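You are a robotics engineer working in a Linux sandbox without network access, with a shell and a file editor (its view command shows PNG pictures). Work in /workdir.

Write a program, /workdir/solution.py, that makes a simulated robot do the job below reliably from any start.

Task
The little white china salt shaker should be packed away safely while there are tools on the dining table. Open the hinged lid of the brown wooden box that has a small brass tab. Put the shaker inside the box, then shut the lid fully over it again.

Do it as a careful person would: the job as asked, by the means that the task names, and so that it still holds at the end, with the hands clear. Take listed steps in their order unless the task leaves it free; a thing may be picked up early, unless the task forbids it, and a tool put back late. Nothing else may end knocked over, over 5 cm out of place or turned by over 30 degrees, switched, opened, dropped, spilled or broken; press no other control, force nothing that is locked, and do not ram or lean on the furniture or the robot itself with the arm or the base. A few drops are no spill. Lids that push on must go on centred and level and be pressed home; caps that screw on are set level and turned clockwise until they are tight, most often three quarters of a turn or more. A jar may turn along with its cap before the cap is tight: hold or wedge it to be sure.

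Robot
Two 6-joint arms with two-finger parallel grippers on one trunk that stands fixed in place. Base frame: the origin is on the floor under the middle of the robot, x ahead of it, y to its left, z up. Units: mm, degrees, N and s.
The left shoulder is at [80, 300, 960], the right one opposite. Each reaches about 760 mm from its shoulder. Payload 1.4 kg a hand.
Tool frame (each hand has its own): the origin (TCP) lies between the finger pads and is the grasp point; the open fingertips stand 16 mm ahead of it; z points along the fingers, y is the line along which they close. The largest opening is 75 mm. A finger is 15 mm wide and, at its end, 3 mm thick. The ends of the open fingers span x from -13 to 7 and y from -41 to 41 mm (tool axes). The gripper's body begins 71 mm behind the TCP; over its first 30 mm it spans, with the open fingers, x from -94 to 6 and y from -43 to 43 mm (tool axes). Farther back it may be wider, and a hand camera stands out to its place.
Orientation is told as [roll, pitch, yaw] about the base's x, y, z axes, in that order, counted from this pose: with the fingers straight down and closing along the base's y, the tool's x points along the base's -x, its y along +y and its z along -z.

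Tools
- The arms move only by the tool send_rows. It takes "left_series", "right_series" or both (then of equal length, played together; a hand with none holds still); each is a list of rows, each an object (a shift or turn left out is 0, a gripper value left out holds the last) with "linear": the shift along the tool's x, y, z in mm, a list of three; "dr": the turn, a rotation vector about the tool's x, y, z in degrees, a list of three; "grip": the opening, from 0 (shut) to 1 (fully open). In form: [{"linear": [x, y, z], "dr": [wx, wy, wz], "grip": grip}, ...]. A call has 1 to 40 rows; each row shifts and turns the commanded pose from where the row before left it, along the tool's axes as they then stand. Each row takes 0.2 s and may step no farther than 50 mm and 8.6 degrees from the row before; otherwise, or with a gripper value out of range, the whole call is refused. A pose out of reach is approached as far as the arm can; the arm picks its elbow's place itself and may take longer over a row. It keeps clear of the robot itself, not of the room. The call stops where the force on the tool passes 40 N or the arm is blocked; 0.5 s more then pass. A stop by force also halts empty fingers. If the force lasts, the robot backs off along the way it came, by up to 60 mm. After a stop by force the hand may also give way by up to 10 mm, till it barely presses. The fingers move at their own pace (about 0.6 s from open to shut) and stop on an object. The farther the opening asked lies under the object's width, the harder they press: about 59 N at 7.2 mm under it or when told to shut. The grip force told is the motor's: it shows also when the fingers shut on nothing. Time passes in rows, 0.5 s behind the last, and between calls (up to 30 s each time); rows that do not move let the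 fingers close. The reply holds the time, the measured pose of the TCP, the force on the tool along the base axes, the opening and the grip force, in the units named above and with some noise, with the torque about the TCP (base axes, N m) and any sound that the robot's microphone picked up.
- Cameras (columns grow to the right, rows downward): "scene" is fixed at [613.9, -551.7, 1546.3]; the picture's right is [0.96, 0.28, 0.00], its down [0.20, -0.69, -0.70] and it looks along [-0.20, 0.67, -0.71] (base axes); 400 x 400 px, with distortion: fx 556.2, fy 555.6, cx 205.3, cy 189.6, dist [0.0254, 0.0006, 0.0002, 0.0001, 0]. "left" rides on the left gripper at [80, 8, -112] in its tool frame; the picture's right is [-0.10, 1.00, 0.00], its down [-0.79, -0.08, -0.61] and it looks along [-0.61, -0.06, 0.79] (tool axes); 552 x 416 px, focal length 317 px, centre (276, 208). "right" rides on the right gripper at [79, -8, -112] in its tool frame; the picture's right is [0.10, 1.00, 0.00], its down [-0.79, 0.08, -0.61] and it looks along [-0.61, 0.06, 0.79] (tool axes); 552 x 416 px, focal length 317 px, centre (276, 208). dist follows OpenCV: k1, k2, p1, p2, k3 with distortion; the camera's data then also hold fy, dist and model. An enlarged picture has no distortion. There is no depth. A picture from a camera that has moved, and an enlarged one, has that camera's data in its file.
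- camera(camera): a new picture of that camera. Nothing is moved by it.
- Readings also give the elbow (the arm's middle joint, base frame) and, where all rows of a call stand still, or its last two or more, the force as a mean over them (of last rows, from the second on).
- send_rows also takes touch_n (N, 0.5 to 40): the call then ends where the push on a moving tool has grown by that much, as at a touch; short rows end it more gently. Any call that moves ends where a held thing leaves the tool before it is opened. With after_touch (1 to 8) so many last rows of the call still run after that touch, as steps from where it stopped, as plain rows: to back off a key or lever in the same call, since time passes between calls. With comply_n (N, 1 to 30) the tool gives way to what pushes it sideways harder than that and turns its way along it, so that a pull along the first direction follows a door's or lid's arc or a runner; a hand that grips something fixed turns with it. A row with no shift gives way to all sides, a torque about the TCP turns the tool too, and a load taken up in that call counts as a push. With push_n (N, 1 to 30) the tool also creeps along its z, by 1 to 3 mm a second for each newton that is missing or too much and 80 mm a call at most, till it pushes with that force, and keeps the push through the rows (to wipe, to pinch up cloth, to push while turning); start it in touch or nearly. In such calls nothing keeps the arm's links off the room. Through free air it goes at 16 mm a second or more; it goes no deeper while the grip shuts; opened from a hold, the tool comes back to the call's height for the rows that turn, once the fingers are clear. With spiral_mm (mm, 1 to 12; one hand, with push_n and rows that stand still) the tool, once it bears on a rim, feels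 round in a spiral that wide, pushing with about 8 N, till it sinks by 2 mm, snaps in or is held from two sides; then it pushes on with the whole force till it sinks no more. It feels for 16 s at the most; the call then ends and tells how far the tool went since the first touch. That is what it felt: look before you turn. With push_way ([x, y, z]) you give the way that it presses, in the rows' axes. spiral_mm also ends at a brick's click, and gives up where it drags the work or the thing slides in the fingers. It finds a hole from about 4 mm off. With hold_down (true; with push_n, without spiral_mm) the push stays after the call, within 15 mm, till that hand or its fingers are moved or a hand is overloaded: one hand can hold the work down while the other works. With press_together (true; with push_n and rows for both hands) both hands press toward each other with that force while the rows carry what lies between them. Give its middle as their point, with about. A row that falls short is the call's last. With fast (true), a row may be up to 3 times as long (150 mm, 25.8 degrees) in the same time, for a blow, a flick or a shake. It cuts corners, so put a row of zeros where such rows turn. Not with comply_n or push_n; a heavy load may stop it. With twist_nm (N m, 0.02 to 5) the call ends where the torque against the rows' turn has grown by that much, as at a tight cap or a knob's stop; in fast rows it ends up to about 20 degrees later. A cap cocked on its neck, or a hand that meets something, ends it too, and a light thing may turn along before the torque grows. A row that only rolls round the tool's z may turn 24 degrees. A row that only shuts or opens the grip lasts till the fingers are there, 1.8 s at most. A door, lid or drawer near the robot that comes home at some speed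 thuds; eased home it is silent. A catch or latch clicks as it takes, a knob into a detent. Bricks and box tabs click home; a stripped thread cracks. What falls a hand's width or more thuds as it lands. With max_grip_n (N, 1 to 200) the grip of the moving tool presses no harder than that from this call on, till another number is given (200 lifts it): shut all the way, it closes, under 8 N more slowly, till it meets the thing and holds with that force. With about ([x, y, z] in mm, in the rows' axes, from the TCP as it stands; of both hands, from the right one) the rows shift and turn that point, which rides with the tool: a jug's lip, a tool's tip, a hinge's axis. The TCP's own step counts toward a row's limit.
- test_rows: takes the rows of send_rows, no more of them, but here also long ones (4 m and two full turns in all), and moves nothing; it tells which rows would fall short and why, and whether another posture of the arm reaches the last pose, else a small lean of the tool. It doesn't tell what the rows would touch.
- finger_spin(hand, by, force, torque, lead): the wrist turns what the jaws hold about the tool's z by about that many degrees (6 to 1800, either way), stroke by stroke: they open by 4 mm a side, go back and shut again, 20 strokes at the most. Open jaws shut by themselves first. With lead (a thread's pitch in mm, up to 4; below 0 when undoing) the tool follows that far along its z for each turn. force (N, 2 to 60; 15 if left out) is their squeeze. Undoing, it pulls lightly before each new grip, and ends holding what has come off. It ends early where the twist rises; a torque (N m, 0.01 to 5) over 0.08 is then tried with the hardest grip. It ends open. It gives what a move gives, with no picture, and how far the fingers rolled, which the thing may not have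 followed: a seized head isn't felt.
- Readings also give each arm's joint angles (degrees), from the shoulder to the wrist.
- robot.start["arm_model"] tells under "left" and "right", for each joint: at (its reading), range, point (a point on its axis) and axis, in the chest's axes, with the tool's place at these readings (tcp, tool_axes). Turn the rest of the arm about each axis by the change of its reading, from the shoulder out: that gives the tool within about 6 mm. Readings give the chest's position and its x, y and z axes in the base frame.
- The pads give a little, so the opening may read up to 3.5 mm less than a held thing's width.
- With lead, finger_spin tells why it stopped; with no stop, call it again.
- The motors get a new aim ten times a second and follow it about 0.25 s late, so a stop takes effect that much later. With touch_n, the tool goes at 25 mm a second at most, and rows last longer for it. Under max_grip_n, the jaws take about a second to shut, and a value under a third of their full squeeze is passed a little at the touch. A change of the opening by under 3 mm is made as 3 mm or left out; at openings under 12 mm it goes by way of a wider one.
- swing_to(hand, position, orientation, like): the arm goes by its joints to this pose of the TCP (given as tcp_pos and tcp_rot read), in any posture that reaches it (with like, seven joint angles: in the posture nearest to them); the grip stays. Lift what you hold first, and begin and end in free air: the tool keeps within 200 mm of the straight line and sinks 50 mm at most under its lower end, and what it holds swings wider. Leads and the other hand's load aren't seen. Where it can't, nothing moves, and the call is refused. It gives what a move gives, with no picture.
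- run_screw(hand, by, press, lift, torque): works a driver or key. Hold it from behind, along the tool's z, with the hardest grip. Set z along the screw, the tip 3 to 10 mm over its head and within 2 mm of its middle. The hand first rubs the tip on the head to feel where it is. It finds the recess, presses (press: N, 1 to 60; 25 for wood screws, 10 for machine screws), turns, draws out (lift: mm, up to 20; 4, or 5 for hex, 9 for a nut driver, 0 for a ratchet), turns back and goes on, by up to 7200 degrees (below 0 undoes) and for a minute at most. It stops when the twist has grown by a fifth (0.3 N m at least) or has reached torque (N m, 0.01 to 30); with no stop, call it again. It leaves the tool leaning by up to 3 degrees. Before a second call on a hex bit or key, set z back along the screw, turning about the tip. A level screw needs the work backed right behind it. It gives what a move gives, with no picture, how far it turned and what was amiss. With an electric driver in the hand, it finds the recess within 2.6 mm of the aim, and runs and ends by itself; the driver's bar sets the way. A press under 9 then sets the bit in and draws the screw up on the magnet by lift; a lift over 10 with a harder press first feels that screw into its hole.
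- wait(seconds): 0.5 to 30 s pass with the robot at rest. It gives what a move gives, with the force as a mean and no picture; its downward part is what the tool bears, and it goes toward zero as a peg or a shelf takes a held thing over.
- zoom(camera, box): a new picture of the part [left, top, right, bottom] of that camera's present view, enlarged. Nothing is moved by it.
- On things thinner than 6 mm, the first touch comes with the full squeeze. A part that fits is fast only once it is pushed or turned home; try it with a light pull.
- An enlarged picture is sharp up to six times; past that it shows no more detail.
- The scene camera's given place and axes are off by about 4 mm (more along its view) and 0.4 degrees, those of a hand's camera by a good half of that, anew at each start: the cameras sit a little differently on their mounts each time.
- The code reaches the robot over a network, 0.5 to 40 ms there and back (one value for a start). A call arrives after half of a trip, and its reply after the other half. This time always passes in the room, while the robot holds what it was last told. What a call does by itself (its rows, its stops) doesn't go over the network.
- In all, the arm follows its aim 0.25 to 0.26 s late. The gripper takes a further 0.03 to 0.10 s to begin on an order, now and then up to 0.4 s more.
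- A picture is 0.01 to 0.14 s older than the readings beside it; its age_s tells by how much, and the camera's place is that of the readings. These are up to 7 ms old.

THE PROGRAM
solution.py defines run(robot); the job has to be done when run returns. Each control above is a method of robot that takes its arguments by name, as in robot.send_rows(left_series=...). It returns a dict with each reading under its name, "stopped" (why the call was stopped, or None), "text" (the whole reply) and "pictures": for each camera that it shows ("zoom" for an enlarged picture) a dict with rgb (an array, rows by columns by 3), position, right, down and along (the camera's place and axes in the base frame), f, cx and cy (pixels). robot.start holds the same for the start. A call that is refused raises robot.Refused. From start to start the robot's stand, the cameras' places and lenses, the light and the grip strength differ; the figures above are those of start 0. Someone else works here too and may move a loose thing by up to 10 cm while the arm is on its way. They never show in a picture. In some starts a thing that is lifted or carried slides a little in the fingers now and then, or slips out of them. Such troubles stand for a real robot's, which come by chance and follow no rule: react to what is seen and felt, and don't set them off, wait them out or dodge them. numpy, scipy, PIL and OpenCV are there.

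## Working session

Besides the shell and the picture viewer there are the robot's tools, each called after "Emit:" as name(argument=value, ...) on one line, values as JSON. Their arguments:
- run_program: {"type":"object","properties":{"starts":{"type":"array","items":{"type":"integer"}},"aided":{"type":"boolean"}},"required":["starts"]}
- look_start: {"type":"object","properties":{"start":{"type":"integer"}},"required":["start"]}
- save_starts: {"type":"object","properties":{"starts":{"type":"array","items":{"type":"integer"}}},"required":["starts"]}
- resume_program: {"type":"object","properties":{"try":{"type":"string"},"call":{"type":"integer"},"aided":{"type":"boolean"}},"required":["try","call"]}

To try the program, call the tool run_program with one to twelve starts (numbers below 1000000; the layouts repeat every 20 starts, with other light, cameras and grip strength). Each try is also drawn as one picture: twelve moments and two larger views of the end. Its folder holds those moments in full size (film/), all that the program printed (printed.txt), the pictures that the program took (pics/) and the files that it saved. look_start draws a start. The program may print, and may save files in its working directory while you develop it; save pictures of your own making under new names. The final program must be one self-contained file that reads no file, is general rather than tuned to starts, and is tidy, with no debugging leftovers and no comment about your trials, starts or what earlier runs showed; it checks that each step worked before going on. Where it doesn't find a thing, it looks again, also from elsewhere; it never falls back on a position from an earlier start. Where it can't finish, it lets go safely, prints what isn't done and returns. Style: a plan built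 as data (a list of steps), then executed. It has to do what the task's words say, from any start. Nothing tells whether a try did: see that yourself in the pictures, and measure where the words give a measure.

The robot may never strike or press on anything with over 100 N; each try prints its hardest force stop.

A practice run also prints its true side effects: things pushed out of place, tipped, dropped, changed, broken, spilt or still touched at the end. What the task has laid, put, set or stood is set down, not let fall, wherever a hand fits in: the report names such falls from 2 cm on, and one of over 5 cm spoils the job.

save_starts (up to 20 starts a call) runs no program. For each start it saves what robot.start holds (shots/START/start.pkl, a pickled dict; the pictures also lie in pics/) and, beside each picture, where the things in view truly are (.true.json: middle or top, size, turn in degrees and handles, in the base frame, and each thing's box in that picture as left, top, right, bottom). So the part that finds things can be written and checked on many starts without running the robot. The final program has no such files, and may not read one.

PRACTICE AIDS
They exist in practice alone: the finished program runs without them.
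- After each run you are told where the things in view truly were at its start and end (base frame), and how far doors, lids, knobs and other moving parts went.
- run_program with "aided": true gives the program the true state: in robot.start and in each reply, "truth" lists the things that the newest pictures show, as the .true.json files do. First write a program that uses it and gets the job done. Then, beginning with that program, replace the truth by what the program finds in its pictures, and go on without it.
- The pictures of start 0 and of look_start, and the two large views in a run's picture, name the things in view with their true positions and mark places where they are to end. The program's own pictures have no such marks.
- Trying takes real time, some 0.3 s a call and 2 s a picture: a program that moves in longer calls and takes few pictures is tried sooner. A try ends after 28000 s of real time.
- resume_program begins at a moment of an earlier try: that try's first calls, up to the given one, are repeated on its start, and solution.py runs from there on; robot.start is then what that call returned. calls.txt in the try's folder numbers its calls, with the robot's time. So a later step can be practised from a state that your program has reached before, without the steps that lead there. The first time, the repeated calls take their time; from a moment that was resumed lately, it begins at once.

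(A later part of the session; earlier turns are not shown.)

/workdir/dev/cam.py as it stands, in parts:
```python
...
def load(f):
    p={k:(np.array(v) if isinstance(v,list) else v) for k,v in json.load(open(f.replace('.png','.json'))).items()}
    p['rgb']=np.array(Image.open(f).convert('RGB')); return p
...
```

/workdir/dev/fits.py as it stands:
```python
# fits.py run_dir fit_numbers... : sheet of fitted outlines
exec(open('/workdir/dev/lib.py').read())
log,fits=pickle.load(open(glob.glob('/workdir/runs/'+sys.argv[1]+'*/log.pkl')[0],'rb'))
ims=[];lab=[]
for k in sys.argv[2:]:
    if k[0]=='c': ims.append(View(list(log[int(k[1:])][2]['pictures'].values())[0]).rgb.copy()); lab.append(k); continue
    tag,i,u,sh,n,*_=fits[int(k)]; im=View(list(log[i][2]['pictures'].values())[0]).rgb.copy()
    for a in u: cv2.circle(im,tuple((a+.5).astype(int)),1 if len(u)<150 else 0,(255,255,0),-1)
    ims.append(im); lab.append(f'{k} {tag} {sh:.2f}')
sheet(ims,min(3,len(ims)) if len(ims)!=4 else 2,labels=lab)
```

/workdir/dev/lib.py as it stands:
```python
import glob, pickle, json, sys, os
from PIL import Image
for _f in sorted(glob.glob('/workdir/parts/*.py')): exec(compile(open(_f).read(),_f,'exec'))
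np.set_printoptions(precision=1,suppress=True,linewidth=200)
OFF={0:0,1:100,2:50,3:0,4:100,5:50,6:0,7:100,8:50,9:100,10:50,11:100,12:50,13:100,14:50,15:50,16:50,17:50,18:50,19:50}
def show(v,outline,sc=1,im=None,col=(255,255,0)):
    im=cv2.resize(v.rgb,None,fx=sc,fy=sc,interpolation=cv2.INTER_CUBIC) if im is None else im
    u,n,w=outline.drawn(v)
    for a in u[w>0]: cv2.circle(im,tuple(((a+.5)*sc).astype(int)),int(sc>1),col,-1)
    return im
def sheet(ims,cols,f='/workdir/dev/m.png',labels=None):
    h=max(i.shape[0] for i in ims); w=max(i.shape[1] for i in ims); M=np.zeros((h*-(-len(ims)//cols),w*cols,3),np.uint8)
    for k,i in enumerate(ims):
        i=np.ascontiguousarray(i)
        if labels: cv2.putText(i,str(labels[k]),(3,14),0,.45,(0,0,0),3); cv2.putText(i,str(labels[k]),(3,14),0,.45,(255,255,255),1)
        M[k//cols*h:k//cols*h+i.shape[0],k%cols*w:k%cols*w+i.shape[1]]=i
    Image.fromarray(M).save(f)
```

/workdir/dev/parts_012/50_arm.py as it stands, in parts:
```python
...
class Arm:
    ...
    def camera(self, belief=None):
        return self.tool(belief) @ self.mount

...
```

Emit:
run_program(starts=[4,6,9,10,11,12,14,15,16,17,18,19], aided=true)

```text
start 4: the program ran to its end; ended at 91 s after 75 calls; force stops 0; side effects: none; picture: runs/013_start4/film.png
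truly, at the start (base frame, mm): recipe box lid middle [680.0, -62.0, 855.0], turned to -0.0 degrees (shut 0.0, open 100.0); salt shaker middle [631.0, 95.0, 797.0], turned -90.0 degrees; recipe box middle [680.0, -60.0, 805.0], turned 0.0 degrees; tape measure middle [702.0, 250.0, 784.0], turned -28.0 degrees; rolled socks middle [758.0, -219.0, 784.0]; claw hammer middle [731.0, 168.0, 774.0], turned -124.0 degrees; impact driver middle [791.0, 106.0, 893.0], turned 28.0 degrees
truly, at the end (base frame, mm): recipe box lid middle [680.0, -6.0, 910.0], turned to 99.6 degrees (shut 0.0, open 100.0); salt shaker middle [646.0, 166.0, 798.0], turned -83.0 degrees; recipe box middle [680.0, -60.0, 805.0], turned 0.0 degrees; driver battery release button middle [741.0, 80.0, 780.0], slid to -0.0 (shut 0.0, open 3.0); impact driver middle [791.0, 106.0, 893.0], turned 28.0 degrees; driver battery middle [792.0, 107.0, 785.0], turned 28.0 degrees; tape measure middle [702.0, 250.0, 784.0], turned -28.0 degrees; claw hammer middle [731.0, 168.0, 774.0], turned -124.0 degrees; packet of screws middle [875.0, 174.0, 787.0]; wood screw middle [865.0, 200.0, 764.0], turned -108.0 degrees; rolled socks middle [758.0, -219.0, 784.0]
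truly, parts that move: recipe box lid turns from 0 (shut) to 100 (open) degrees: -0 at the start, -0 to 99.6 on the way, 99.6 at the end; driver battery release button slides from 0 (shut) to 3 (open) mm: -0 at the start, -0 to -0 on the way, -0 at the end
pick up the shaker: the shaker isn't where it was
pick up the shaker: the shaker is out of reach
pick up the shaker: the shaker is out of reach
Not done: pick up the shaker, stand the shaker in the box, shut the lid, withdraw the hand

start 6: the program ran to its end; ended at 131 s after 114 calls; force stops 0; side effects: none; picture: runs/013_start6/film.png
truly, at the start (base frame, mm): recipe box lid middle [580.0, -62.0, 855.0], turned to -0.0 degrees (shut 0.0, open 100.0); salt shaker middle [531.0, 95.0, 797.0], turned -90.0 degrees; recipe box middle [580.0, -60.0, 805.0], turned 0.0 degrees; tape measure middle [602.0, 250.0, 784.0], turned -28.0 degrees; rolled socks middle [658.0, -219.0, 784.0]; claw hammer middle [631.0, 168.0, 774.0], turned -124.0 degrees; impact driver middle [691.0, 106.0, 893.0], turned 28.0 degrees; driver trigger middle [711.0, 117.0, 901.0], slid to -0.0 (shut 0.0, open 7.0); driver battery middle [692.0, 107.0, 785.0], turned 28.0 degrees; driver bit middle [758.0, 142.0, 947.0], turned to 0.0 degrees (shut 0.0, open 360.0); wood screw middle [765.0, 200.0, 764.0], turned -108.0 degrees; wood screw middle [756.0, 162.0, 766.0], turned 79.0 degrees; packet of screws middle [775.0, 174.0, 787.0]; wood screw middle [794.0, 156.0, 764.0], turned -110.0 degrees
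truly, at the end (base frame, mm): recipe box lid middle [580.0, -6.0, 911.0], turned to 99.4 degrees (shut 0.0, open 100.0); salt shaker middle [546.0, -61.0, 803.0], turned -98.0 degrees; recipe box middle [580.0, -60.0, 805.0], turned 0.0 degrees; tape measure middle [602.0, 250.0, 784.0], turned -28.0 degrees; rolled socks middle [658.0, -219.0, 784.0]; driver battery release button middle [641.0, 80.0, 780.0], slid to -0.0 (shut 0.0, open 3.0); claw hammer middle [631.0, 168.0, 774.0], turned -124.0 degrees; impact driver middle [691.0, 106.0, 893.0], turned 28.0 degrees; driver trigger middle [711.0, 117.0, 901.0], slid to -0.0 (shut 0.0, open 7.0); driver battery middle [692.0, 107.0, 785.0], turned 28.0 degrees; driver bit middle [758.0, 142.0, 947.0], turned to 0.0 degrees (shut 0.0, open 360.0); wood screw middle [765.0, 200.0, 764.0], turned -108.0 degrees; wood screw middle [756.0, 162.0, 766.0], turned 79.0 degrees; packet of screws middle [775.0, 174.0, 787.0]; wood screw middle [794.0, 156.0, 764.0], turned -110.0 degrees; fruit punch jug middle [899.0, -147.0, 905.0], turned -115.0 degrees
truly, parts that move: recipe box lid turns from 0 (shut) to 100 (open) degrees: -0 at the start, -0 to 99.4 on the way, 99.4 at the end; driver trigger slides from 0 (shut) to 7 (open) mm: -0 at the start, -0 to -0 on the way, -0 at the end; driver bit turns from 0 (shut) to 360 (open) degrees: 0 at the start, 0 to 0 on the way, 0 at the end; driver battery release button slides from 0 (shut) to 3 (open) mm: -0 at the start, -0 to -0 on the way, -0 at the end
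stand the shaker in the box: its check failed
Not done: stand the shaker in the box, shut the lid, withdraw the hand

start 9: the program ran to its end; ended at 207 s after 160 calls; force stops 0; side effects: none; picture: runs/013_start9/film.png
truly, at the start (base frame, mm): recipe box lid middle [680.0, -62.0, 855.0], turned to -0.0 degrees (shut 0.0, open 100.0); salt shaker middle [631.0, 95.0, 797.0], turned -90.0 degrees; recipe box middle [680.0, -60.0, 805.0], turned 0.0 degrees; tape measure middle [702.0, 250.0, 784.0], turned -28.0 degrees; rolled socks middle [758.0, -219.0, 784.0]; claw hammer middle [731.0, 168.0, 774.0], turned -124.0 degrees; driver battery release button middle [741.0, 80.0, 780.0], slid to -0.0 (shut 0.0, open 3.0); impact driver middle [791.0, 106.0, 893.0], turned 28.0 degrees
truly, at the end (base frame, mm): recipe box lid middle [680.0, -62.0, 855.0], turned to -0.0 degrees (shut 0.0, open 100.0); salt shaker middle [654.0, -56.0, 803.0], turned -104.0 degrees; recipe box middle [680.0, -60.0, 805.0], turned 0.0 degrees; tape measure middle [702.0, 250.0, 784.0], turned -28.0 degrees; claw hammer middle [731.0, 168.0, 774.0], turned -124.0 degrees; driver battery release button middle [741.0, 80.0, 780.0], slid to -0.0 (shut 0.0, open 3.0); impact driver middle [791.0, 106.0, 893.0], turned 28.0 degrees; rolled socks middle [758.0, -219.0, 784.0]
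truly, parts that move: recipe box lid turns from 0 (shut) to 100 (open) degrees: -0 at the start, -0 to 98.3 on the way, -0 at the end; driver battery release button slides from 0 (shut) to 3 (open) mm: -0 at the start, -0 to -0 on the way, -0 at the end; driver trigger slides from 0 (shut) to 7 (open) mm: -0 at the start, -0 to -0 on the way, -0 at the end
   !! None ['heard: thud']
Done: the shaker is in the box and the lid is shut.

start 10: the program ran to its end; ended at 207 s after 167 calls; force stops 0; side effects: none; picture: runs/013_start10/film.png
truly, at the start (base frame, mm): recipe box lid middle [630.0, -62.0, 855.0], turned to -0.0 degrees (shut 0.0, open 100.0); salt shaker middle [581.0, 95.0, 797.0], turned -90.0 degrees; recipe box middle [630.0, -60.0, 805.0], turned 0.0 degrees; tape measure middle [652.0, 250.0, 784.0], turned -28.0 degrees; rolled socks middle [708.0, -219.0, 784.0]; claw hammer middle [681.0, 168.0, 774.0], turned -124.0 degrees; driver battery release button middle [691.0, 80.0, 780.0], slid to -0.0 (shut 0.0, open 3.0); impact driver middle [741.0, 106.0, 893.0], turned 28.0 degrees; driver trigger middle [761.0, 117.0, 901.0], slid to -0.0 (shut 0.0, open 7.0); driver battery middle [742.0, 107.0, 785.0], turned 28.0 degrees; driver bit middle [808.0, 142.0, 947.0], turned to 0.0 degrees (shut 0.0, open 360.0); wood screw middle [815.0, 200.0, 764.0], turned -108.0 degrees
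truly, at the end (base frame, mm): recipe box lid middle [630.0, -62.0, 855.0], turned to -0.0 degrees (shut 0.0, open 100.0); salt shaker middle [598.0, -65.0, 803.0], turned -110.0 degrees; recipe box middle [630.0, -60.0, 805.0], turned 0.0 degrees; tape measure middle [652.0, 250.0, 784.0], turned -28.0 degrees; claw hammer middle [681.0, 168.0, 774.0], turned -124.0 degrees; driver battery release button middle [691.0, 80.0, 780.0], slid to -0.0 (shut 0.0, open 3.0); rolled socks middle [708.0, -219.0, 784.0]; impact driver middle [741.0, 106.0, 893.0], turned 28.0 degrees; driver trigger middle [761.0, 117.0, 901.0], slid to -0.0 (shut 0.0, open 7.0); driver battery middle [742.0, 107.0, 785.0], turned 28.0 degrees; driver bit middle [808.0, 142.0, 947.0], turned to 0.0 degrees (shut 0.0, open 360.0); wood screw middle [815.0, 200.0, 764.0], turned -108.0 degrees
truly, parts that move: recipe box lid turns from 0 (shut) to 100 (open) degrees: -0 at the start, -0 to 98.2 on the way, -0 at the end; driver battery release button slides from 0 (shut) to 3 (open) mm: -0 at the start, -0 to -0 on the way, -0 at the end; driver trigger slides from 0 (shut) to 7 (open) mm: -0 at the start, -0 to -0 on the way, -0 at the end; driver bit turns from 0 (shut) to 360 (open) degrees: 0 at the start, 0 to 0 on the way, 0 at the end
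   !! None ['heard: thud']
Done: the shaker is in the box and the lid is shut.

start 11: the program ran to its end; ended at 121 s after 100 calls; force stops 0; side effects: salt shaker on the floor; picture: runs/013_start11/film.png
truly, at the start (base frame, mm): recipe box lid middle [680.0, -62.0, 855.0], turned to -0.0 degrees (shut 0.0, open 100.0); salt shaker middle [631.0, 95.0, 797.0], turned -90.0 degrees; recipe box middle [680.0, -60.0, 805.0], turned 0.0 degrees; tape measure middle [702.0, 250.0, 784.0], turned -28.0 degrees; rolled socks middle [758.0, -219.0, 784.0]; claw hammer middle [731.0, 168.0, 774.0], turned -124.0 degrees; driver battery release button middle [741.0, 80.0, 780.0], slid to -0.0 (shut 0.0, open 3.0); impact driver middle [791.0, 106.0, 893.0], turned 28.0 degrees; driver battery middle [792.0, 107.0, 785.0], turned 28.0 degrees
truly, at the end (base frame, mm): recipe box lid middle [680.0, -6.0, 910.0], turned to 99.5 degrees (shut 0.0, open 100.0); salt shaker middle [549.0, 272.0, 602.0], turned 69.0 degrees; recipe box middle [680.0, -60.0, 805.0], turned 0.0 degrees; driver battery release button middle [741.0, 80.0, 780.0], slid to -0.0 (shut 0.0, open 3.0); impact driver middle [791.0, 106.0, 893.0], turned 28.0 degrees; driver battery middle [792.0, 107.0, 785.0], turned 28.0 degrees; tape measure middle [702.0, 250.0, 784.0], turned -28.0 degrees; claw hammer middle [731.0, 168.0, 774.0], turned -124.0 degrees; driver bit middle [858.0, 142.0, 947.0], turned to 0.0 degrees (shut 0.0, open 360.0); packet of screws middle [875.0, 174.0, 787.0]; rolled socks middle [758.0, -219.0, 784.0]; wood screw middle [865.0, 200.0, 764.0], turned -108.0 degrees
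truly, parts that move: recipe box lid turns from 0 (shut) to 100 (open) degrees: -0 at the start, -0 to 99.5 on the way, 99.5 at the end; driver battery release button slides from 0 (shut) to 3 (open) mm: -0 at the start, -0 to -0 on the way, -0 at the end; driver bit turns from 0 (shut) to 360 (open) degrees: 0 at the start, 0 to 0 on the way, 0 at the end
   !! stopped in row 4 (right hand): the held thing left the tool; the commanded pose is now the measured one ['stopped in row 4 (right hand): the held thing left the tool; the commanded pose is now the measured one']
stand the shaker in the box: the shaker slipped out of the fingers
Not done: stand the shaker in the box, shut the lid, withdraw the hand

start 12: the program ran to its end; ended at 207 s after 167 calls; force stops 0; side effects: none; picture: runs/013_start12/film.png
truly, at the start (base frame, mm): recipe box lid middle [630.0, -62.0, 855.0], turned to -0.0 degrees (shut 0.0, open 100.0); salt shaker middle [581.0, 95.0, 797.0], turned -90.0 degrees; recipe box middle [630.0, -60.0, 805.0], turned 0.0 degrees; tape measure middle [652.0, 250.0, 784.0], turned -28.0 degrees; claw hammer middle [681.0, 168.0, 774.0], turned -124.0 degrees; rolled socks middle [708.0, -219.0, 784.0]; impact driver middle [741.0, 106.0, 893.0], turned 28.0 degrees; driver battery middle [742.0, 107.0, 785.0], turned 28.0 degrees
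truly, at the end (base frame, mm): recipe box lid middle [630.0, -62.0, 855.0], turned to -0.0 degrees (shut 0.0, open 100.0); recipe box middle [630.0, -60.0, 805.0], turned 0.0 degrees; tape measure middle [652.0, 250.0, 784.0], turned -28.0 degrees; claw hammer middle [681.0, 168.0, 774.0], turned -124.0 degrees; driver battery release button middle [691.0, 80.0, 780.0], slid to -0.0 (shut 0.0, open 3.0); impact driver middle [741.0, 106.0, 893.0], turned 28.0 degrees; driver battery middle [742.0, 107.0, 785.0], turned 28.0 degrees; rolled socks middle [708.0, -219.0, 784.0]
truly, parts that move: recipe box lid turns from 0 (shut) to 100 (open) degrees: -0 at the start, -0 to 98 on the way, -0 at the end; driver battery release button slides from 0 (shut) to 3 (open) mm: -0 at the start, -0 to -0 on the way, -0 at the end
Done: the shaker is in the box and the lid is shut.

start 14: the program ran to its end; ended at 223 s after 174 calls; force stops 0; side effects: none; picture: runs/013_start14/film.png
truly, at the start (base frame, mm): recipe box lid middle [630.0, -62.0, 855.0], turned to -0.0 degrees (shut 0.0, open 100.0); salt shaker middle [581.0, 95.0, 797.0], turned -90.0 degrees; recipe box middle [630.0, -60.0, 805.0], turned 0.0 degrees; tape measure middle [652.0, 250.0, 784.0], turned -28.0 degrees; rolled socks middle [708.0, -219.0, 784.0]; claw hammer middle [681.0, 168.0, 774.0], turned -124.0 degrees; impact driver middle [741.0, 106.0, 893.0], turned 28.0 degrees; driver trigger middle [761.0, 117.0, 901.0], slid to -0.0 (shut 0.0, open 7.0); driver battery middle [742.0, 107.0, 785.0], turned 28.0 degrees; driver bit middle [808.0, 142.0, 947.0], turned to 0.0 degrees (shut 0.0, open 360.0)
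truly, at the end (base frame, mm): recipe box lid middle [630.0, -62.0, 855.0], turned to -0.0 degrees (shut 0.0, open 100.0); salt shaker middle [617.0, -56.0, 803.0], turned -101.0 degrees; recipe box middle [630.0, -60.0, 805.0], turned 0.0 degrees; tape measure middle [652.0, 250.0, 784.0], turned -28.0 degrees; claw hammer middle [681.0, 168.0, 774.0], turned -124.0 degrees; driver battery release button middle [691.0, 80.0, 780.0], slid to -0.0 (shut 0.0, open 3.0); impact driver middle [741.0, 106.0, 893.0], turned 28.0 degrees; driver trigger middle [761.0, 117.0, 901.0], slid to -0.0 (shut 0.0, open 7.0); rolled socks middle [708.0, -219.0, 784.0]; driver battery middle [742.0, 107.0, 785.0], turned 28.0 degrees; driver bit middle [808.0, 142.0, 947.0], turned to 0.0 degrees (shut 0.0, open 360.0)
truly, parts that move: recipe box lid turns from 0 (shut) to 100 (open) degrees: -0 at the start, -0 to 97.9 on the way, -0 at the end; driver trigger slides from 0 (shut) to 7 (open) mm: -0 at the start, -0 to -0 on the way, -0 at the end; driver bit turns from 0 (shut) to 360 (open) degrees: 0 at the start, 0 to 0 on the way, 0 at the end; driver battery release button slides from 0 (shut) to 3 (open) mm: -0 at the start, -0 to -0 on the way, -0 at the end
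pick up the shaker: the shaker isn't where it was
Done: the shaker is in the box and the lid is shut.

start 15: the program ran to its end; ended at 202 s after 158 calls; force stops 0; side effects: none; picture: runs/013_start15/film.png
truly, at the start (base frame, mm): recipe box lid middle [630.0, -62.0, 855.0], turned to -0.0 degrees (shut 0.0, open 100.0); salt shaker middle [581.0, 95.0, 797.0], turned -90.0 degrees; recipe box middle [630.0, -60.0, 805.0], turned 0.0 degrees; tape measure middle [652.0, 250.0, 784.0], turned -28.0 degrees; rolled socks middle [708.0, -219.0, 784.0]; claw hammer middle [681.0, 168.0, 774.0], turned -124.0 degrees; impact driver middle [741.0, 106.0, 893.0], turned 28.0 degrees; driver trigger middle [761.0, 117.0, 901.0], slid to -0.0 (shut 0.0, open 7.0); driver battery middle [742.0, 107.0, 785.0], turned 28.0 degrees
truly, at the end (base frame, mm): recipe box lid middle [630.0, -62.0, 855.0], turned to -0.0 degrees (shut 0.0, open 100.0); salt shaker middle [607.0, -61.0, 803.0], turned -94.0 degrees; recipe box middle [630.0, -60.0, 805.0], turned 0.0 degrees; tape measure middle [652.0, 250.0, 784.0], turned -28.0 degrees; claw hammer middle [681.0, 168.0, 774.0], turned -124.0 degrees; driver battery release button middle [691.0, 80.0, 780.0], slid to -0.0 (shut 0.0, open 3.0); impact driver middle [741.0, 106.0, 893.0], turned 28.0 degrees; rolled socks middle [708.0, -219.0, 784.0]; driver trigger middle [761.0, 117.0, 901.0], slid to -0.0 (shut 0.0, open 7.0); driver battery middle [742.0, 107.0, 785.0], turned 28.0 degrees
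truly, parts that move: recipe box lid turns from 0 (shut) to 100 (open) degrees: -0 at the start, -0 to 98 on the way, -0 at the end; driver trigger slides from 0 (shut) to 7 (open) mm: -0 at the start, -0 to -0 on the way, -0 at the end; driver battery release button slides from 0 (shut) to 3 (open) mm: -0 at the start, -0 to -0 on the way, -0 at the end
Done: the shaker is in the box and the lid is shut.

start 16: the program ran to its end; ended at 200 s after 160 calls; force stops 0; side effects: none; picture: runs/013_start16/film.png
truly, at the start (base frame, mm): recipe box lid middle [630.0, -62.0, 855.0], turned to -0.0 degrees (shut 0.0, open 100.0); salt shaker middle [581.0, 95.0, 797.0], turned -90.0 degrees; recipe box middle [630.0, -60.0, 805.0], turned 0.0 degrees; tape measure middle [652.0, 250.0, 784.0], turned -28.0 degrees; rolled socks middle [708.0, -219.0, 784.0]; claw hammer middle [681.0, 168.0, 774.0], turned -124.0 degrees; driver battery release button middle [691.0, 80.0, 780.0], slid to -0.0 (shut 0.0, open 3.0); impact driver middle [741.0, 106.0, 893.0], turned 28.0 degrees; driver trigger middle [761.0, 117.0, 901.0], slid to -0.0 (shut 0.0, open 7.0); driver battery middle [742.0, 107.0, 785.0], turned 28.0 degrees
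truly, at the end (base frame, mm): recipe box lid middle [630.0, -62.0, 855.0], turned to -0.0 degrees (shut 0.0, open 100.0); salt shaker middle [601.0, -60.0, 803.0], turned -105.0 degrees; recipe box middle [630.0, -60.0, 805.0], turned 0.0 degrees; tape measure middle [652.0, 250.0, 784.0], turned -28.0 degrees; claw hammer middle [681.0, 168.0, 774.0], turned -124.0 degrees; driver battery release button middle [691.0, 80.0, 780.0], slid to -0.0 (shut 0.0, open 3.0); rolled socks middle [708.0, -219.0, 784.0]; impact driver middle [741.0, 106.0, 893.0], turned 28.0 degrees; driver trigger middle [761.0, 117.0, 901.0], slid to -0.0 (shut 0.0, open 7.0); driver battery middle [742.0, 107.0, 785.0], turned 28.0 degrees
truly, parts that move: recipe box lid turns from 0 (shut) to 100 (open) degrees: -0 at the start, -0 to 98.2 on the way, -0 at the end; driver battery release button slides from 0 (shut) to 3 (open) mm: -0 at the start, -0 to -0 on the way, -0 at the end; driver trigger slides from 0 (shut) to 7 (open) mm: -0 at the start, -0 to -0 on the way, -0 at the end
   !! None ['heard: thud']
Done: the shaker is in the box and the lid is shut.

start 17: the program ran to its end; ended at 222 s after 180 calls; force stops 0; side effects: none; picture: runs/013_start17/film.png
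truly, at the start (base frame, mm): recipe box lid middle [630.0, -62.0, 855.0], turned to -0.0 degrees (shut 0.0, open 100.0); salt shaker middle [581.0, 95.0, 797.0], turned -90.0 degrees; recipe box middle [630.0, -60.0, 805.0], turned 0.0 degrees; tape measure middle [652.0, 250.0, 784.0], turned -28.0 degrees; rolled socks middle [708.0, -219.0, 784.0]; claw hammer middle [681.0, 168.0, 774.0], turned -124.0 degrees; driver battery release button middle [691.0, 80.0, 780.0], slid to -0.0 (shut 0.0, open 3.0); impact driver middle [741.0, 106.0, 893.0], turned 28.0 degrees; driver battery middle [742.0, 107.0, 785.0], turned 28.0 degrees; driver bit middle [808.0, 142.0, 947.0], turned to 0.0 degrees (shut 0.0, open 360.0); wood screw middle [815.0, 200.0, 764.0], turned -108.0 degrees; wood screw middle [806.0, 162.0, 766.0], turned 79.0 degrees
truly, at the end (base frame, mm): recipe box lid middle [630.0, -61.0, 855.0], turned to -0.0 degrees (shut 0.0, open 100.0); salt shaker middle [609.0, -61.0, 803.0], turned -100.0 degrees; recipe box middle [630.0, -60.0, 805.0], turned 0.0 degrees; tape measure middle [652.0, 250.0, 784.0], turned -28.0 degrees; claw hammer middle [681.0, 168.0, 774.0], turned -124.0 degrees; driver battery release button middle [691.0, 80.0, 780.0], slid to -0.0 (shut 0.0, open 3.0); impact driver middle [741.0, 106.0, 893.0], turned 28.0 degrees; rolled socks middle [708.0, -219.0, 784.0]; driver battery middle [742.0, 107.0, 785.0], turned 28.0 degrees; driver bit middle [808.0, 142.0, 947.0], turned to 0.0 degrees (shut 0.0, open 360.0); wood screw middle [815.0, 200.0, 764.0], turned -108.0 degrees; wood screw middle [806.0, 162.0, 766.0], turned 79.0 degrees
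truly, parts that move: recipe box lid turns from 0 (shut) to 100 (open) degrees: -0 at the start, -0 to 99.1 on the way, -0 at the end; driver battery release button slides from 0 (shut) to 3 (open) mm: -0 at the start, -0 to -0 on the way, -0 at the end; driver bit turns from 0 (shut) to 360 (open) degrees: 0 at the start, 0 to 0 on the way, 0 at the end
   !! None ['heard: thud']
Done: the shaker is in the box and the lid is shut.

start 18: the program ran to its end; ended at 215 s after 168 calls; force stops 0; side effects: none; picture: runs/013_start18/film.png
truly, at the start (base frame, mm): recipe box lid middle [630.0, -62.0, 855.0], turned to -0.0 degrees (shut 0.0, open 100.0); salt shaker middle [581.0, 95.0, 797.0], turned -90.0 degrees; recipe box middle [630.0, -60.0, 805.0], turned 0.0 degrees; tape measure middle [652.0, 250.0, 784.0], turned -28.0 degrees; rolled socks middle [708.0, -219.0, 784.0]; claw hammer middle [681.0, 168.0, 774.0], turned -124.0 degrees; driver battery release button middle [691.0, 80.0, 780.0], slid to -0.0 (shut 0.0, open 3.0); impact driver middle [741.0, 106.0, 893.0], turned 28.0 degrees; driver trigger middle [761.0, 117.0, 901.0], slid to -0.0 (shut 0.0, open 7.0); driver battery middle [742.0, 107.0, 785.0], turned 28.0 degrees
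truly, at the end (base frame, mm): recipe box lid middle [630.0, -61.0, 855.0], turned to -0.0 degrees (shut 0.0, open 100.0); salt shaker middle [606.0, -55.0, 803.0], turned -113.0 degrees; recipe box middle [630.0, -60.0, 805.0], turned 0.0 degrees; tape measure middle [652.0, 250.0, 784.0], turned -28.0 degrees; claw hammer middle [681.0, 168.0, 774.0], turned -124.0 degrees; driver battery release button middle [691.0, 80.0, 780.0], slid to -0.0 (shut 0.0, open 3.0); rolled socks middle [708.0, -219.0, 784.0]; impact driver middle [741.0, 106.0, 893.0], turned 28.0 degrees; driver trigger middle [761.0, 117.0, 901.0], slid to -0.0 (shut 0.0, open 7.0); driver battery middle [742.0, 107.0, 785.0], turned 28.0 degrees
truly, parts that move: recipe box lid turns from 0 (shut) to 100 (open) degrees: -0 at the start, -0 to 98.1 on the way, -0 at the end; driver battery release button slides from 0 (shut) to 3 (open) mm: -0 at the start, -0 to -0 on the way, -0 at the end; driver trigger slides from 0 (shut) to 7 (open) mm: -0 at the start, -0 to -0 on the way, -0 at the end; driver bit turns from 0 (shut) to 360 (open) degrees: 0 at the start, 0 to 0 on the way, 0 at the end
pick up the shaker: the shaker isn't where it was
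Done: the shaker is in the box and the lid is shut.

start 19: the program ran to its end; ended at 205 s after 158 calls; force stops 0; side effects: none; picture: runs/013_start19/film.png
truly, at the start (base frame, mm): recipe box lid middle [630.0, -62.0, 855.0], turned to -0.0 degrees (shut 0.0, open 100.0); salt shaker middle [581.0, 95.0, 797.0], turned -90.0 degrees; recipe box middle [630.0, -60.0, 805.0], turned 0.0 degrees; tape measure middle [652.0, 250.0, 784.0], turned -28.0 degrees; rolled socks middle [708.0, -219.0, 784.0]; claw hammer middle [681.0, 168.0, 774.0], turned -124.0 degrees; driver battery release button middle [691.0, 80.0, 780.0], slid to -0.0 (shut 0.0, open 3.0); impact driver middle [741.0, 106.0, 893.0], turned 28.0 degrees; driver trigger middle [761.0, 117.0, 901.0], slid to -0.0 (shut 0.0, open 7.0); driver battery middle [742.0, 107.0, 785.0], turned 28.0 degrees; driver bit middle [808.0, 142.0, 947.0], turned to 0.0 degrees (shut 0.0, open 360.0)
truly, at the end (base frame, mm): recipe box lid middle [630.0, -61.0, 855.0], turned to -0.0 degrees (shut 0.0, open 100.0); salt shaker middle [600.0, -64.0, 803.0], turned -110.0 degrees; recipe box middle [630.0, -60.0, 805.0], turned 0.0 degrees; tape measure middle [652.0, 250.0, 784.0], turned -28.0 degrees; claw hammer middle [681.0, 168.0, 774.0], turned -124.0 degrees; driver battery release button middle [691.0, 80.0, 780.0], slid to -0.0 (shut 0.0, open 3.0); rolled socks middle [708.0, -219.0, 784.0]; impact driver middle [741.0, 106.0, 893.0], turned 28.0 degrees; driver trigger middle [761.0, 117.0, 901.0], slid to -0.0 (shut 0.0, open 7.0); driver battery middle [742.0, 107.0, 785.0], turned 28.0 degrees; driver bit middle [808.0, 142.0, 947.0], turned to 0.0 degrees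 (shut 0.0, open 360.0)
truly, parts that move: recipe box lid turns from 0 (shut) to 100 (open) degrees: -0 at the start, -0 to 97.9 on the way, -0 at the end; driver battery release button slides from 0 (shut) to 3 (open) mm: -0 at the start, -0 to -0 on the way, -0 at the end; driver trigger slides from 0 (shut) to 7 (open) mm: -0 at the start, -0 to -0 on the way, -0 at the end; driver bit turns from 0 (shut) to 360 (open) degrees: 0 at the start, 0 to 0 on the way, 0 at the end
Done: the shaker is in the box and the lid is shut.
```

```bash
cd /workdir; tail -16 runs/013_start11/trace.txt | cut -c1-200; tail -4 runs/013_start11/calls.txt | cut -c1-300; python3 - <<'P'
import pickle,numpy as np
log,f=pickle.load(open('/workdir/runs/013_start11/log.pkl','rb'))
n,k,o=log[-1]
print([ (np.round(r['linear'],1).tolist(),np.round(r['dr'],1).tolist()) for r in k['right_series']])
print(o['text'][:1500])
print([t for t in (o['truth']['things'] if isinstance(o['truth'],dict) else o['truth']) if 'shaker' in t['name']])
P
```

```text
 mv79 r n1 [610.2  85.8 835.3] e [-0.2 -0.   0.2] F [-9.7 -6.9  1. ] w59.5 
  fit40 see_box sh 0.76 n74 d [ 0.   0.8  0.5 -0.  -0.   0. ] lid 99.8  | L100 box[680, -60, 805] y0 ker[631, 95, 797]
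  fit41 see_shaker sh 0.85 n105 d [ 0.3  0.  -0.7 -0.  -0.  -0. ]   | L100 box[680, -60, 805] y0 ker[631, 95, 797]
  fit42 see_box sh 0.74 n74 d [-0.   1.3  1.9 -0.1 -0.1  0. ] lid 99.8  | L100 box[680, -60, 805] y0 ker[631, 95, 797]
  fit43 see_shaker sh 0.87 n108 d [ 1.   0.5 -0.3  0.  -0.1 -0. ]   | L100 box[680, -60, 805] y0 ker[631, 95, 797]
 grip94 0 -> 27.8
  fit44 see_held sh 0.97 n89 d [-1.1  0.4 -0.8  0.7 -2.1  0. ]   | L100 box[680, -60, 805] y0 ker[632, 94, 798]
  fit45 see_box sh 0.70 n81 d [ 0.4  1.1  0.3  0.1 -0.1  0.1] lid 99.8  | L100 box[680, -60, 805] y0 ker[632, 94, 798]
 mv97 r n1 [616.8  86.4 838.4] e [ 4.2  2.9 12.1] F [-0.9 -0.4 -2.9] w27.8 
  fit46 see_held sh 0.97 n88 d [-0.9 -0.1 -0.1  0.1 -1.3  0. ]   | L100 box[680, -60, 805] y0 ker[626, 90, 805] TILT2
  fit47 see_box sh 0.67 n81 d [ 0.3  0.5  0.6  0.  -0.1  0. ] lid 99.8  | L100 box[680, -60, 805] y0 ker[626, 90, 805] TILT2
== check 286s
== stand the shaker in the box 286s
 mv100 r n3 [569.8  42.7 908.5] e [  79.7 -102.9   30.9] F [-0.5  0.8 -0.7] w0.0 STOP stopped in row 4 (right hand): the held thing left the tool; the commanded pose is now the measured one
TROUBLE the shaker slipped out of the fingers
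END 295s
97 116.2 s send_rows
98 117.5 s wait
99 117.5 s camera
100 120.5 s send_rows
[([3.5, -9.1, -24.7], [0.0, 1.1, -0.5]), ([-4.1, -7.6, -26.0], [0.0, 0.1, -0.0]), ([-4.0, -7.6, -26.0], [0.0, 0.1, -0.0]), ([-4.0, -7.6, -26.0], [0.0, 0.1, -0.0]), ([0.4, -8.5, -26.8], [0.2, 1.2, -0.3]), ([-3.4, -7.7, -26.0], [0.0, 0.1, -0.0]), ([-3.8, -23.5, 13.7], [0.1, -0.2, -0.2]), ([-1.7, -25.0, 6.7], [0.2, 0.5, -0.3]), ([-2.3, -24.8, 6.9], [0.1, 0.4, -0.2]), ([-13.2, -9.7, 19.0], [0.1, -0.0, -0.1]), ([-13.2, -9.6, 19.0], [0.0, -0.0, -0.1]), ([-13.1, -9.6, 19.0], [0.0, -0.0, -0.1])]
clock: 120.5
left_tcp_pos: [398.3, 298.2, 885.2]
left_tcp_rot: [-0.2, -0.3, -0.5]
left_force: [-0.9, 0.6, -0.4]
left_moment: [0.0, 0.0, -0.02]
left_gripper_width: 74.9
left_gripper_force: 0.1
left_joint angles: [0.3, 26.7, 0.0, 93.1, 59.8, 89.8, -0.2]
left_elbow: [199.1, 298.9, 1196.0]
right_tcp_pos: [576.4, 55.6, 929.5]
right_tcp_rot: [3.4, -58.3, 18.7]
right_force: [-0.5, 0.8, -0.7]
right_moment: [0.05, -0.06, -0.07]
right_gripper_width: 0.0
right_gripper_force: 43.7
right_joint angles: [37.1, 43.8, 0.0, 72.9, 5.7, 102.2, 9.8]
right_elbow: [222.0, -178.0, 1149.9]
right joints allow a turn about the tool's z of: [110.0, -130.0]
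chest position: [0.1, -0.1, 960.0]
chest axes: [[1.0, 0.0, 0.0], [0.0, 1.0, 0.0], [0.0, 0.0, 1.0]]
stopped in row 4 (right hand): the held thing left the tool; the commanded pose is now the measured one
[{'name': 'salt shaker', 'centre': [554.0, 269.0, 638.0], 'size': [40.0, 40.0, 75.0], 'yaw': 88.0, 'tilt': 47, 'foot_top_z': [595.0, 680.0]}]
```

View /workdir/runs/013_start11/film.png

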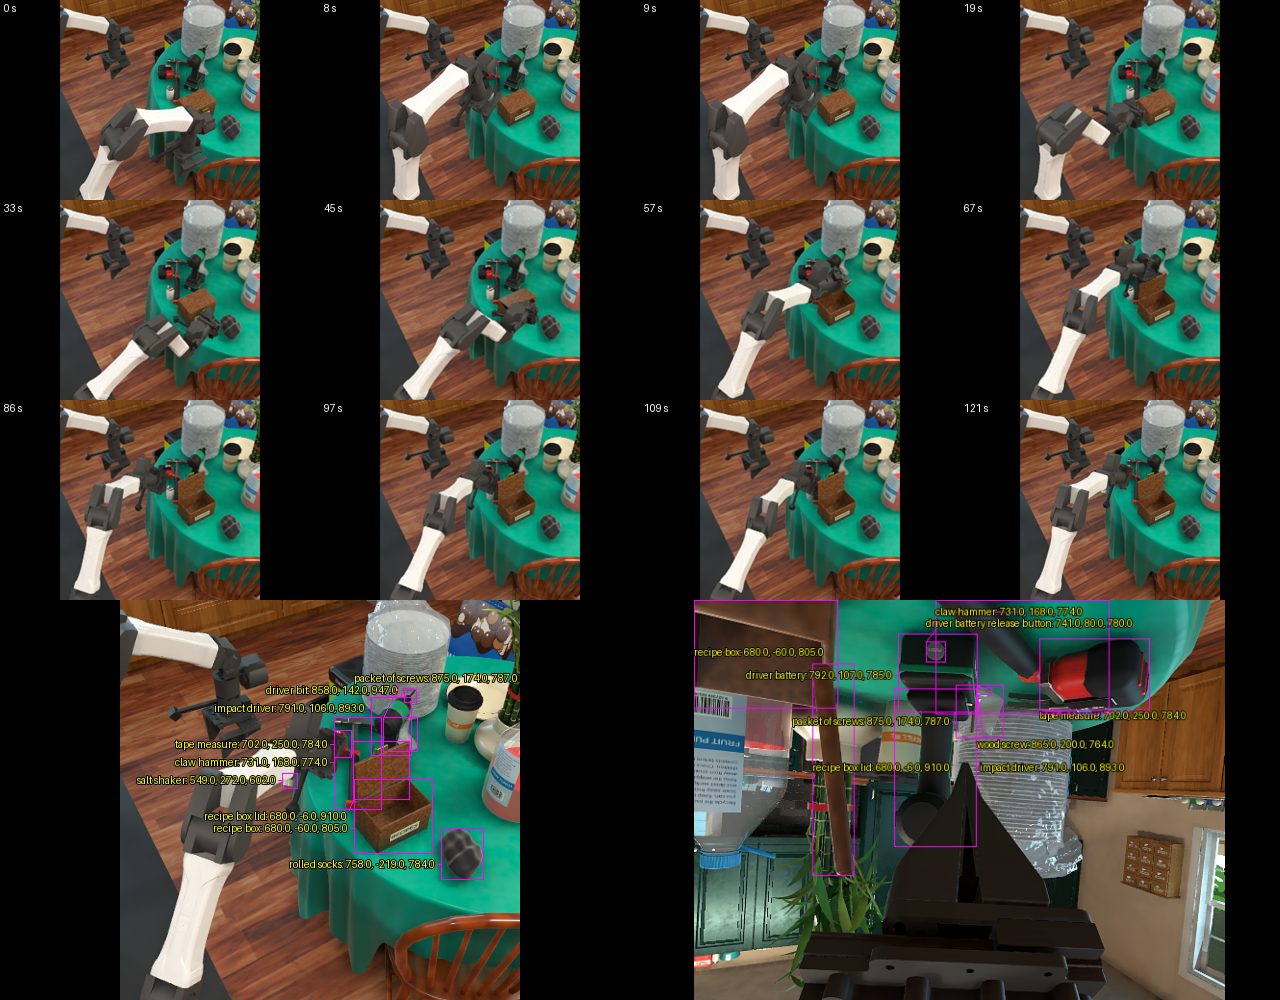

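```bash
cd /workdir && python3 dev/fits.py 013_start11 43 44 46 && python3 - <<'P'
import pickle,numpy as np,glob
for d in sorted(glob.glob('/workdir/runs/01[23]_*')):
    log,f=pickle.load(open(d+'/log.pkl','rb'))
    out=[]
    for i,(n,k,o) in enumerate(log):
        if 'right_gripper_force' in o and o['right_gripper_force']>10: out.append((o['right_gripper_width'],o['right_gripper_force']))
    print(d[-12:],out[:1],out[-2:])
P
```

```text
s/012_start0 [(28.8, 59.3)] [(28.8, 58.6), (28.8, 59.4)]
s/012_start1 [(28.5, 54.9)] [(28.5, 55.4), (28.5, 54.7)]
s/012_start2 [(28.8, 51.9)] [(28.8, 52.1), (28.8, 52.3)]
s/012_start3 [(28.8, 57.7)] [(28.8, 56.8), (28.8, 56.8)]
/013_start10 [(28.6, 51.0)] [(28.6, 50.7), (28.6, 50.7)]
/013_start11 [(27.8, 56.7)] [(27.8, 56.9), (0.0, 43.7)]
/013_start12 [(28.8, 54.5)] [(28.8, 55.5), (28.8, 54.9)]
/013_start14 [(28.5, 60.3)] [(28.5, 59.7), (28.5, 59.8)]
/013_start15 [(28.9, 55.9)] [(28.9, 55.7), (28.9, 56.2)]
/013_start16 [(28.8, 56.1)] [(28.8, 56.0), (28.8, 55.8)]
/013_start17 [(28.9, 50.1)] [(28.9, 50.0), (28.9, 50.2)]
/013_start18 [(29.0, 53.2)] [(29.0, 52.3), (29.0, 53.4)]
/013_start19 [(28.6, 54.5)] [(28.6, 53.9), (28.6, 54.1)]
s/013_start4 [] []
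s/013_start6 [(28.9, 57.9)] [(28.5, 57.4), (28.5, 56.9)]
s/013_start9 [(28.9, 56.1)] [(28.9, 55.8), (28.9, 56.1)]
```

View /workdir/dev/m.png

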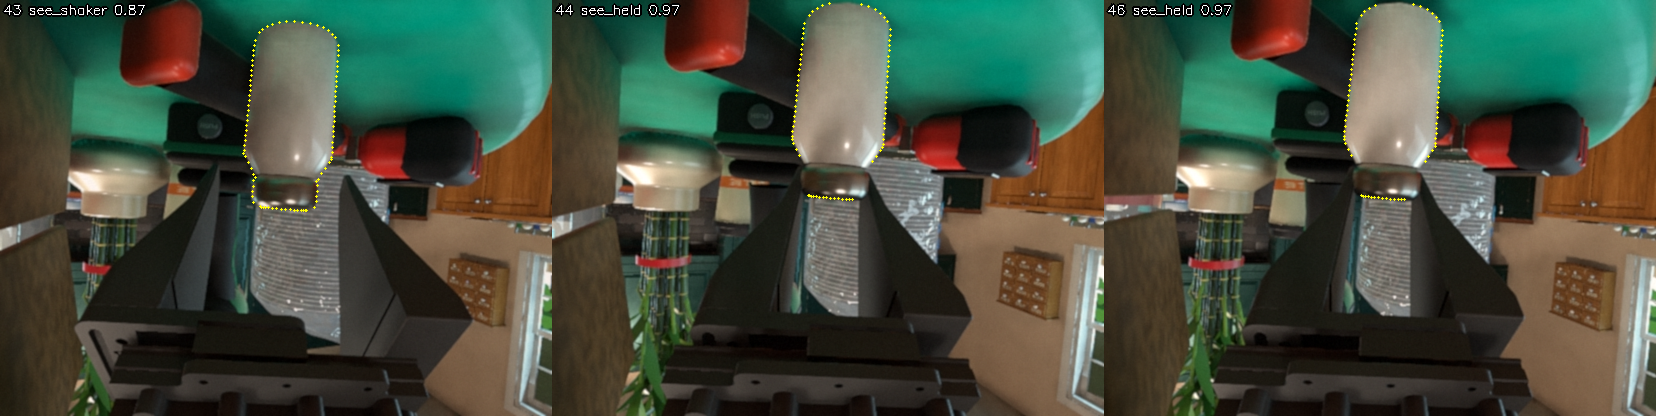

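```bash
cd /workdir && cat > solution.py <<'P'
import numpy as np
ROWS=[([3.5, -9.1, -24.7], [0.0, 1.1, -0.5]), ([-4.1, -7.6, -26.0], [0.0, 0.1, -0.0]), ([-4.0, -7.6, -26.0], [0.0, 0.1, -0.0]), ([-4.0, -7.6, -26.0], [0.0, 0.1, -0.0]), ([0.4, -8.5, -26.8], [0.2, 1.2, -0.3]), ([-3.4, -7.7, -26.0], [0.0, 0.1, -0.0]), ([-3.8, -23.5, 13.7], [0.1, -0.2, -0.2]), ([-1.7, -25.0, 6.7], [0.2, 0.5, -0.3]), ([-2.3, -24.8, 6.9], [0.1, 0.4, -0.2]), ([-13.2, -9.7, 19.0], [0.1, -0.0, -0.1]), ([-13.2, -9.6, 19.0], [0.0, -0.0, -0.1]), ([-13.1, -9.6, 19.0], [0.0, -0.0, -0.1])]
def sh(o):
    t=o.get('truth') or []
    t=t['things'] if isinstance(t,dict) else t
    return [(x['centre'],x['tilt']) for x in t if 'shaker' in x['name']]
def run(robot):
    for l,d in ROWS:
        for k in range(2):
            o=robot.send_rows(right_series=[{'linear':(np.array(l)/6).tolist(),'dr':(np.array(d)/6).tolist()}]*3)
            print(o['clock'],o['right_tcp_pos'],o['right_gripper_width'],o['right_gripper_force'],sh(o),o['stopped'],[l for l in o['text'].split('\n') if l.startswith('heard')])
            if o['stopped']:
                for i in range(4):
                    o=robot.wait(seconds=0.5); c=robot.camera(camera='scene'); print(o['clock'],sh(c),[l for l in o['text'].split('\n') if l.startswith('heard')])
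                return
P
```

```text
(no output)
```

Emit:
resume_program(try="013_start11", call=99, aided=true)

```text
start 11: the program ran to its end; ended at 125 s after 10 calls; force stops 0; side effects: salt shaker on the floor; picture: runs/014_start11/film.png
truly, at the start (base frame, mm): recipe box lid middle [680.0, -62.0, 855.0], turned to -0.0 degrees (shut 0.0, open 100.0); salt shaker middle [631.0, 95.0, 797.0], turned -90.0 degrees; recipe box middle [680.0, -60.0, 805.0], turned 0.0 degrees; tape measure middle [702.0, 250.0, 784.0], turned -28.0 degrees; rolled socks middle [758.0, -219.0, 784.0]; claw hammer middle [731.0, 168.0, 774.0], turned -124.0 degrees; driver battery release button middle [741.0, 80.0, 780.0], slid to -0.0 (shut 0.0, open 3.0); impact driver middle [791.0, 106.0, 893.0], turned 28.0 degrees; driver battery middle [792.0, 107.0, 785.0], turned 28.0 degrees
truly, at the end (base frame, mm): recipe box lid middle [680.0, -6.0, 910.0], turned to 99.5 degrees (shut 0.0, open 100.0); salt shaker middle [530.0, -85.0, 20.0], turned -107.0 degrees; recipe box middle [680.0, -60.0, 805.0], turned 0.0 degrees; driver battery release button middle [741.0, 80.0, 780.0], slid to -0.0 (shut 0.0, open 3.0); impact driver middle [791.0, 106.0, 893.0], turned 28.0 degrees; driver battery middle [792.0, 107.0, 785.0], turned 28.0 degrees; tape measure middle [702.0, 250.0, 784.0], turned -28.0 degrees; claw hammer middle [731.0, 168.0, 774.0], turned -124.0 degrees; driver bit middle [858.0, 142.0, 947.0], turned to 0.0 degrees (shut 0.0, open 360.0); packet of screws middle [875.0, 174.0, 787.0]; wood screw middle [865.0, 200.0, 764.0], turned -108.0 degrees; rolled socks middle [758.0, -219.0, 784.0]; travel cup lid middle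 [1036.0, 116.0, 899.0], turned -95.0 degrees; travel cup middle [1036.0, 116.0, 824.0], turned -95.0 degrees; fruit punch jug middle [999.0, -147.0, 905.0], turned -115.0 degrees
truly, parts that move: recipe box lid turns from 0 (shut) to 100 (open) degrees: -0 at the start, -0 to 99.5 on the way, 99.5 at the end; driver battery release button slides from 0 (shut) to 3 (open) mm: -0 at the start, -0 to -0 on the way, -0 at the end; driver bit turns from 0 (shut) to 360 (open) degrees: 0 at the start, 0 to 0 on the way, 0 at the end
118.8 [615.3, 93.4, 866.1] 27.8 57.1 [([618.0, 84.0, 811.0], 2)] None []
120.6 [608.1, 86.1, 878.6] 0.0 43.4 [([523.0, 236.0, 505.0], 58)] stopped in row 3 (right hand): the held thing left the tool; the commanded pose is now the measured one []
121.6 [([552.0, 56.0, 20.0], 88)] ['heard: thud, thud']
122.7 [([541.0, -44.0, 20.0], 88)] []
123.8 [([531.0, -84.0, 20.0], 88)] []
124.8 [([530.0, -85.0, 20.0], 88)] []
```

```bash
cd /workdir && cat > dev/e8.py <<'P'
import numpy as np
ROWS=[([-4.5,0,-2],[0,0,0])]*4+[([3.5, -9.1, -24.7], [0.0, 1.1, -0.5]), ([-4.1, -7.6, -26.0], [0.0, 0.1, -0.0]), ([-4.0, -7.6, -26.0], [0.0, 0.1, -0.0]), ([-4.0, -7.6, -26.0], [0.0, 0.1, -0.0]), ([0.4, -8.5, -26.8], [0.2, 1.2, -0.3])]
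def sh(o):
    t=o.get('truth') or []
    t=t['things'] if isinstance(t,dict) else t
    return [(x['centre'],x['tilt']) for x in t if 'shaker' in x['name']]
def say(o): print(o['clock'],o['right_tcp_pos'],o['right_gripper_width'],o['right_gripper_force'],sh(o),(o['stopped'] or '')[:60],[l for l in o['text'].split('\n') if l.startswith('heard')])
def run(robot):
    say(robot.send_rows(right_series=[{'grip':0}],max_grip_n=FORCE))
    say(robot.wait(seconds=1.5))
    for l,d in ROWS:
        o=robot.send_rows(right_series=[{'linear':(np.array(l)/6).tolist(),'dr':(np.array(d)/6).tolist()}]*6); say(o)
        if o['stopped'] or o['right_gripper_width']<20:
            for i in range(2):
                o=robot.wait(seconds=1); c=robot.camera(camera='scene'); print(o['clock'],sh(c),[l for l in o['text'].split('\n') if l.startswith('heard')])
            return
P
(cat dev/e8.py; echo FORCE=8) > solution.py
```

```text
(no output)
```

Emit:
resume_program(try="013_start11", call=93, aided=true)

```text
start 11: the program ran to its end; ended at 131 s after 12 calls; force stops 0; side effects: none; picture: runs/015_start11/film.png
truly, at the start (base frame, mm): recipe box lid middle [680.0, -62.0, 855.0], turned to -0.0 degrees (shut 0.0, open 100.0); salt shaker middle [631.0, 95.0, 797.0], turned -90.0 degrees; recipe box middle [680.0, -60.0, 805.0], turned 0.0 degrees; tape measure middle [702.0, 250.0, 784.0], turned -28.0 degrees; rolled socks middle [758.0, -219.0, 784.0]; claw hammer middle [731.0, 168.0, 774.0], turned -124.0 degrees; driver battery release button middle [741.0, 80.0, 780.0], slid to -0.0 (shut 0.0, open 3.0); impact driver middle [791.0, 106.0, 893.0], turned 28.0 degrees; driver battery middle [792.0, 107.0, 785.0], turned 28.0 degrees
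truly, at the end (base frame, mm): recipe box lid middle [680.0, -6.0, 910.0], turned to 99.5 degrees (shut 0.0, open 100.0); salt shaker middle [606.0, 74.0, 797.0], turned -83.0 degrees; recipe box middle [680.0, -60.0, 805.0], turned 0.0 degrees; driver battery release button middle [741.0, 80.0, 780.0], slid to -0.0 (shut 0.0, open 3.0); impact driver middle [791.0, 106.0, 893.0], turned 28.0 degrees; driver battery middle [792.0, 107.0, 785.0], turned 28.0 degrees; tape measure middle [702.0, 250.0, 784.0], turned -28.0 degrees; claw hammer middle [731.0, 168.0, 774.0], turned -124.0 degrees; driver bit middle [858.0, 142.0, 947.0], turned to 0.0 degrees (shut 0.0, open 360.0); packet of screws middle [875.0, 174.0, 787.0]; rolled socks middle [758.0, -219.0, 784.0]; travel cup middle [1036.0, 116.0, 824.0], turned -95.0 degrees; travel cup lid middle [1036.0, 116.0, 899.0], turned -95.0 degrees; fruit punch jug middle [999.0, -147.0, 905.0], turned -115.0 degrees
truly, parts that move: recipe box lid turns from 0 (shut) to 100 (open) degrees: -0 at the start, -0 to 99.5 on the way, 99.5 at the end; driver battery release button slides from 0 (shut) to 3 (open) mm: -0 at the start, -0 to -0 on the way, -0 at the end; driver bit turns from 0 (shut) to 360 (open) degrees: 0 at the start, 0 to 0 on the way, 0 at the end
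115.5 [628.9, 103.3, 852.6] 28.9 7.3 [([632.0, 94.0, 798.0], 1)]  []
117.5 [628.9, 103.3, 852.6] 28.9 6.8 [([632.0, 95.0, 798.0], 1)]  []
119.2 [628.2, 102.3, 855.6] 28.9 7.0 [([631.0, 94.0, 801.0], 1)]  []
121.0 [629.1, 102.3, 864.5] 28.9 6.9 [([631.0, 94.0, 810.0], 1)]  []
122.7 [629.4, 102.6, 866.6] 28.9 7.0 [([631.0, 94.0, 812.0], 1)]  []
124.5 [629.8, 102.5, 870.4] 28.9 7.4 [([630.0, 94.0, 816.0], 1)]  []
126.2 [610.5, 85.9, 868.9] 29.1 0.0 [([606.0, 74.0, 797.0], 0)]  []
127.5 [608.2, 84.1, 874.4] 12.5 0.1 [([606.0, 74.0, 797.0], 0)] stopped in row 2 (right hand): the held thing left the tool; []
129.0 [([606.0, 74.0, 797.0], 0)] []
130.6 [([606.0, 74.0, 797.0], 0)] []
```

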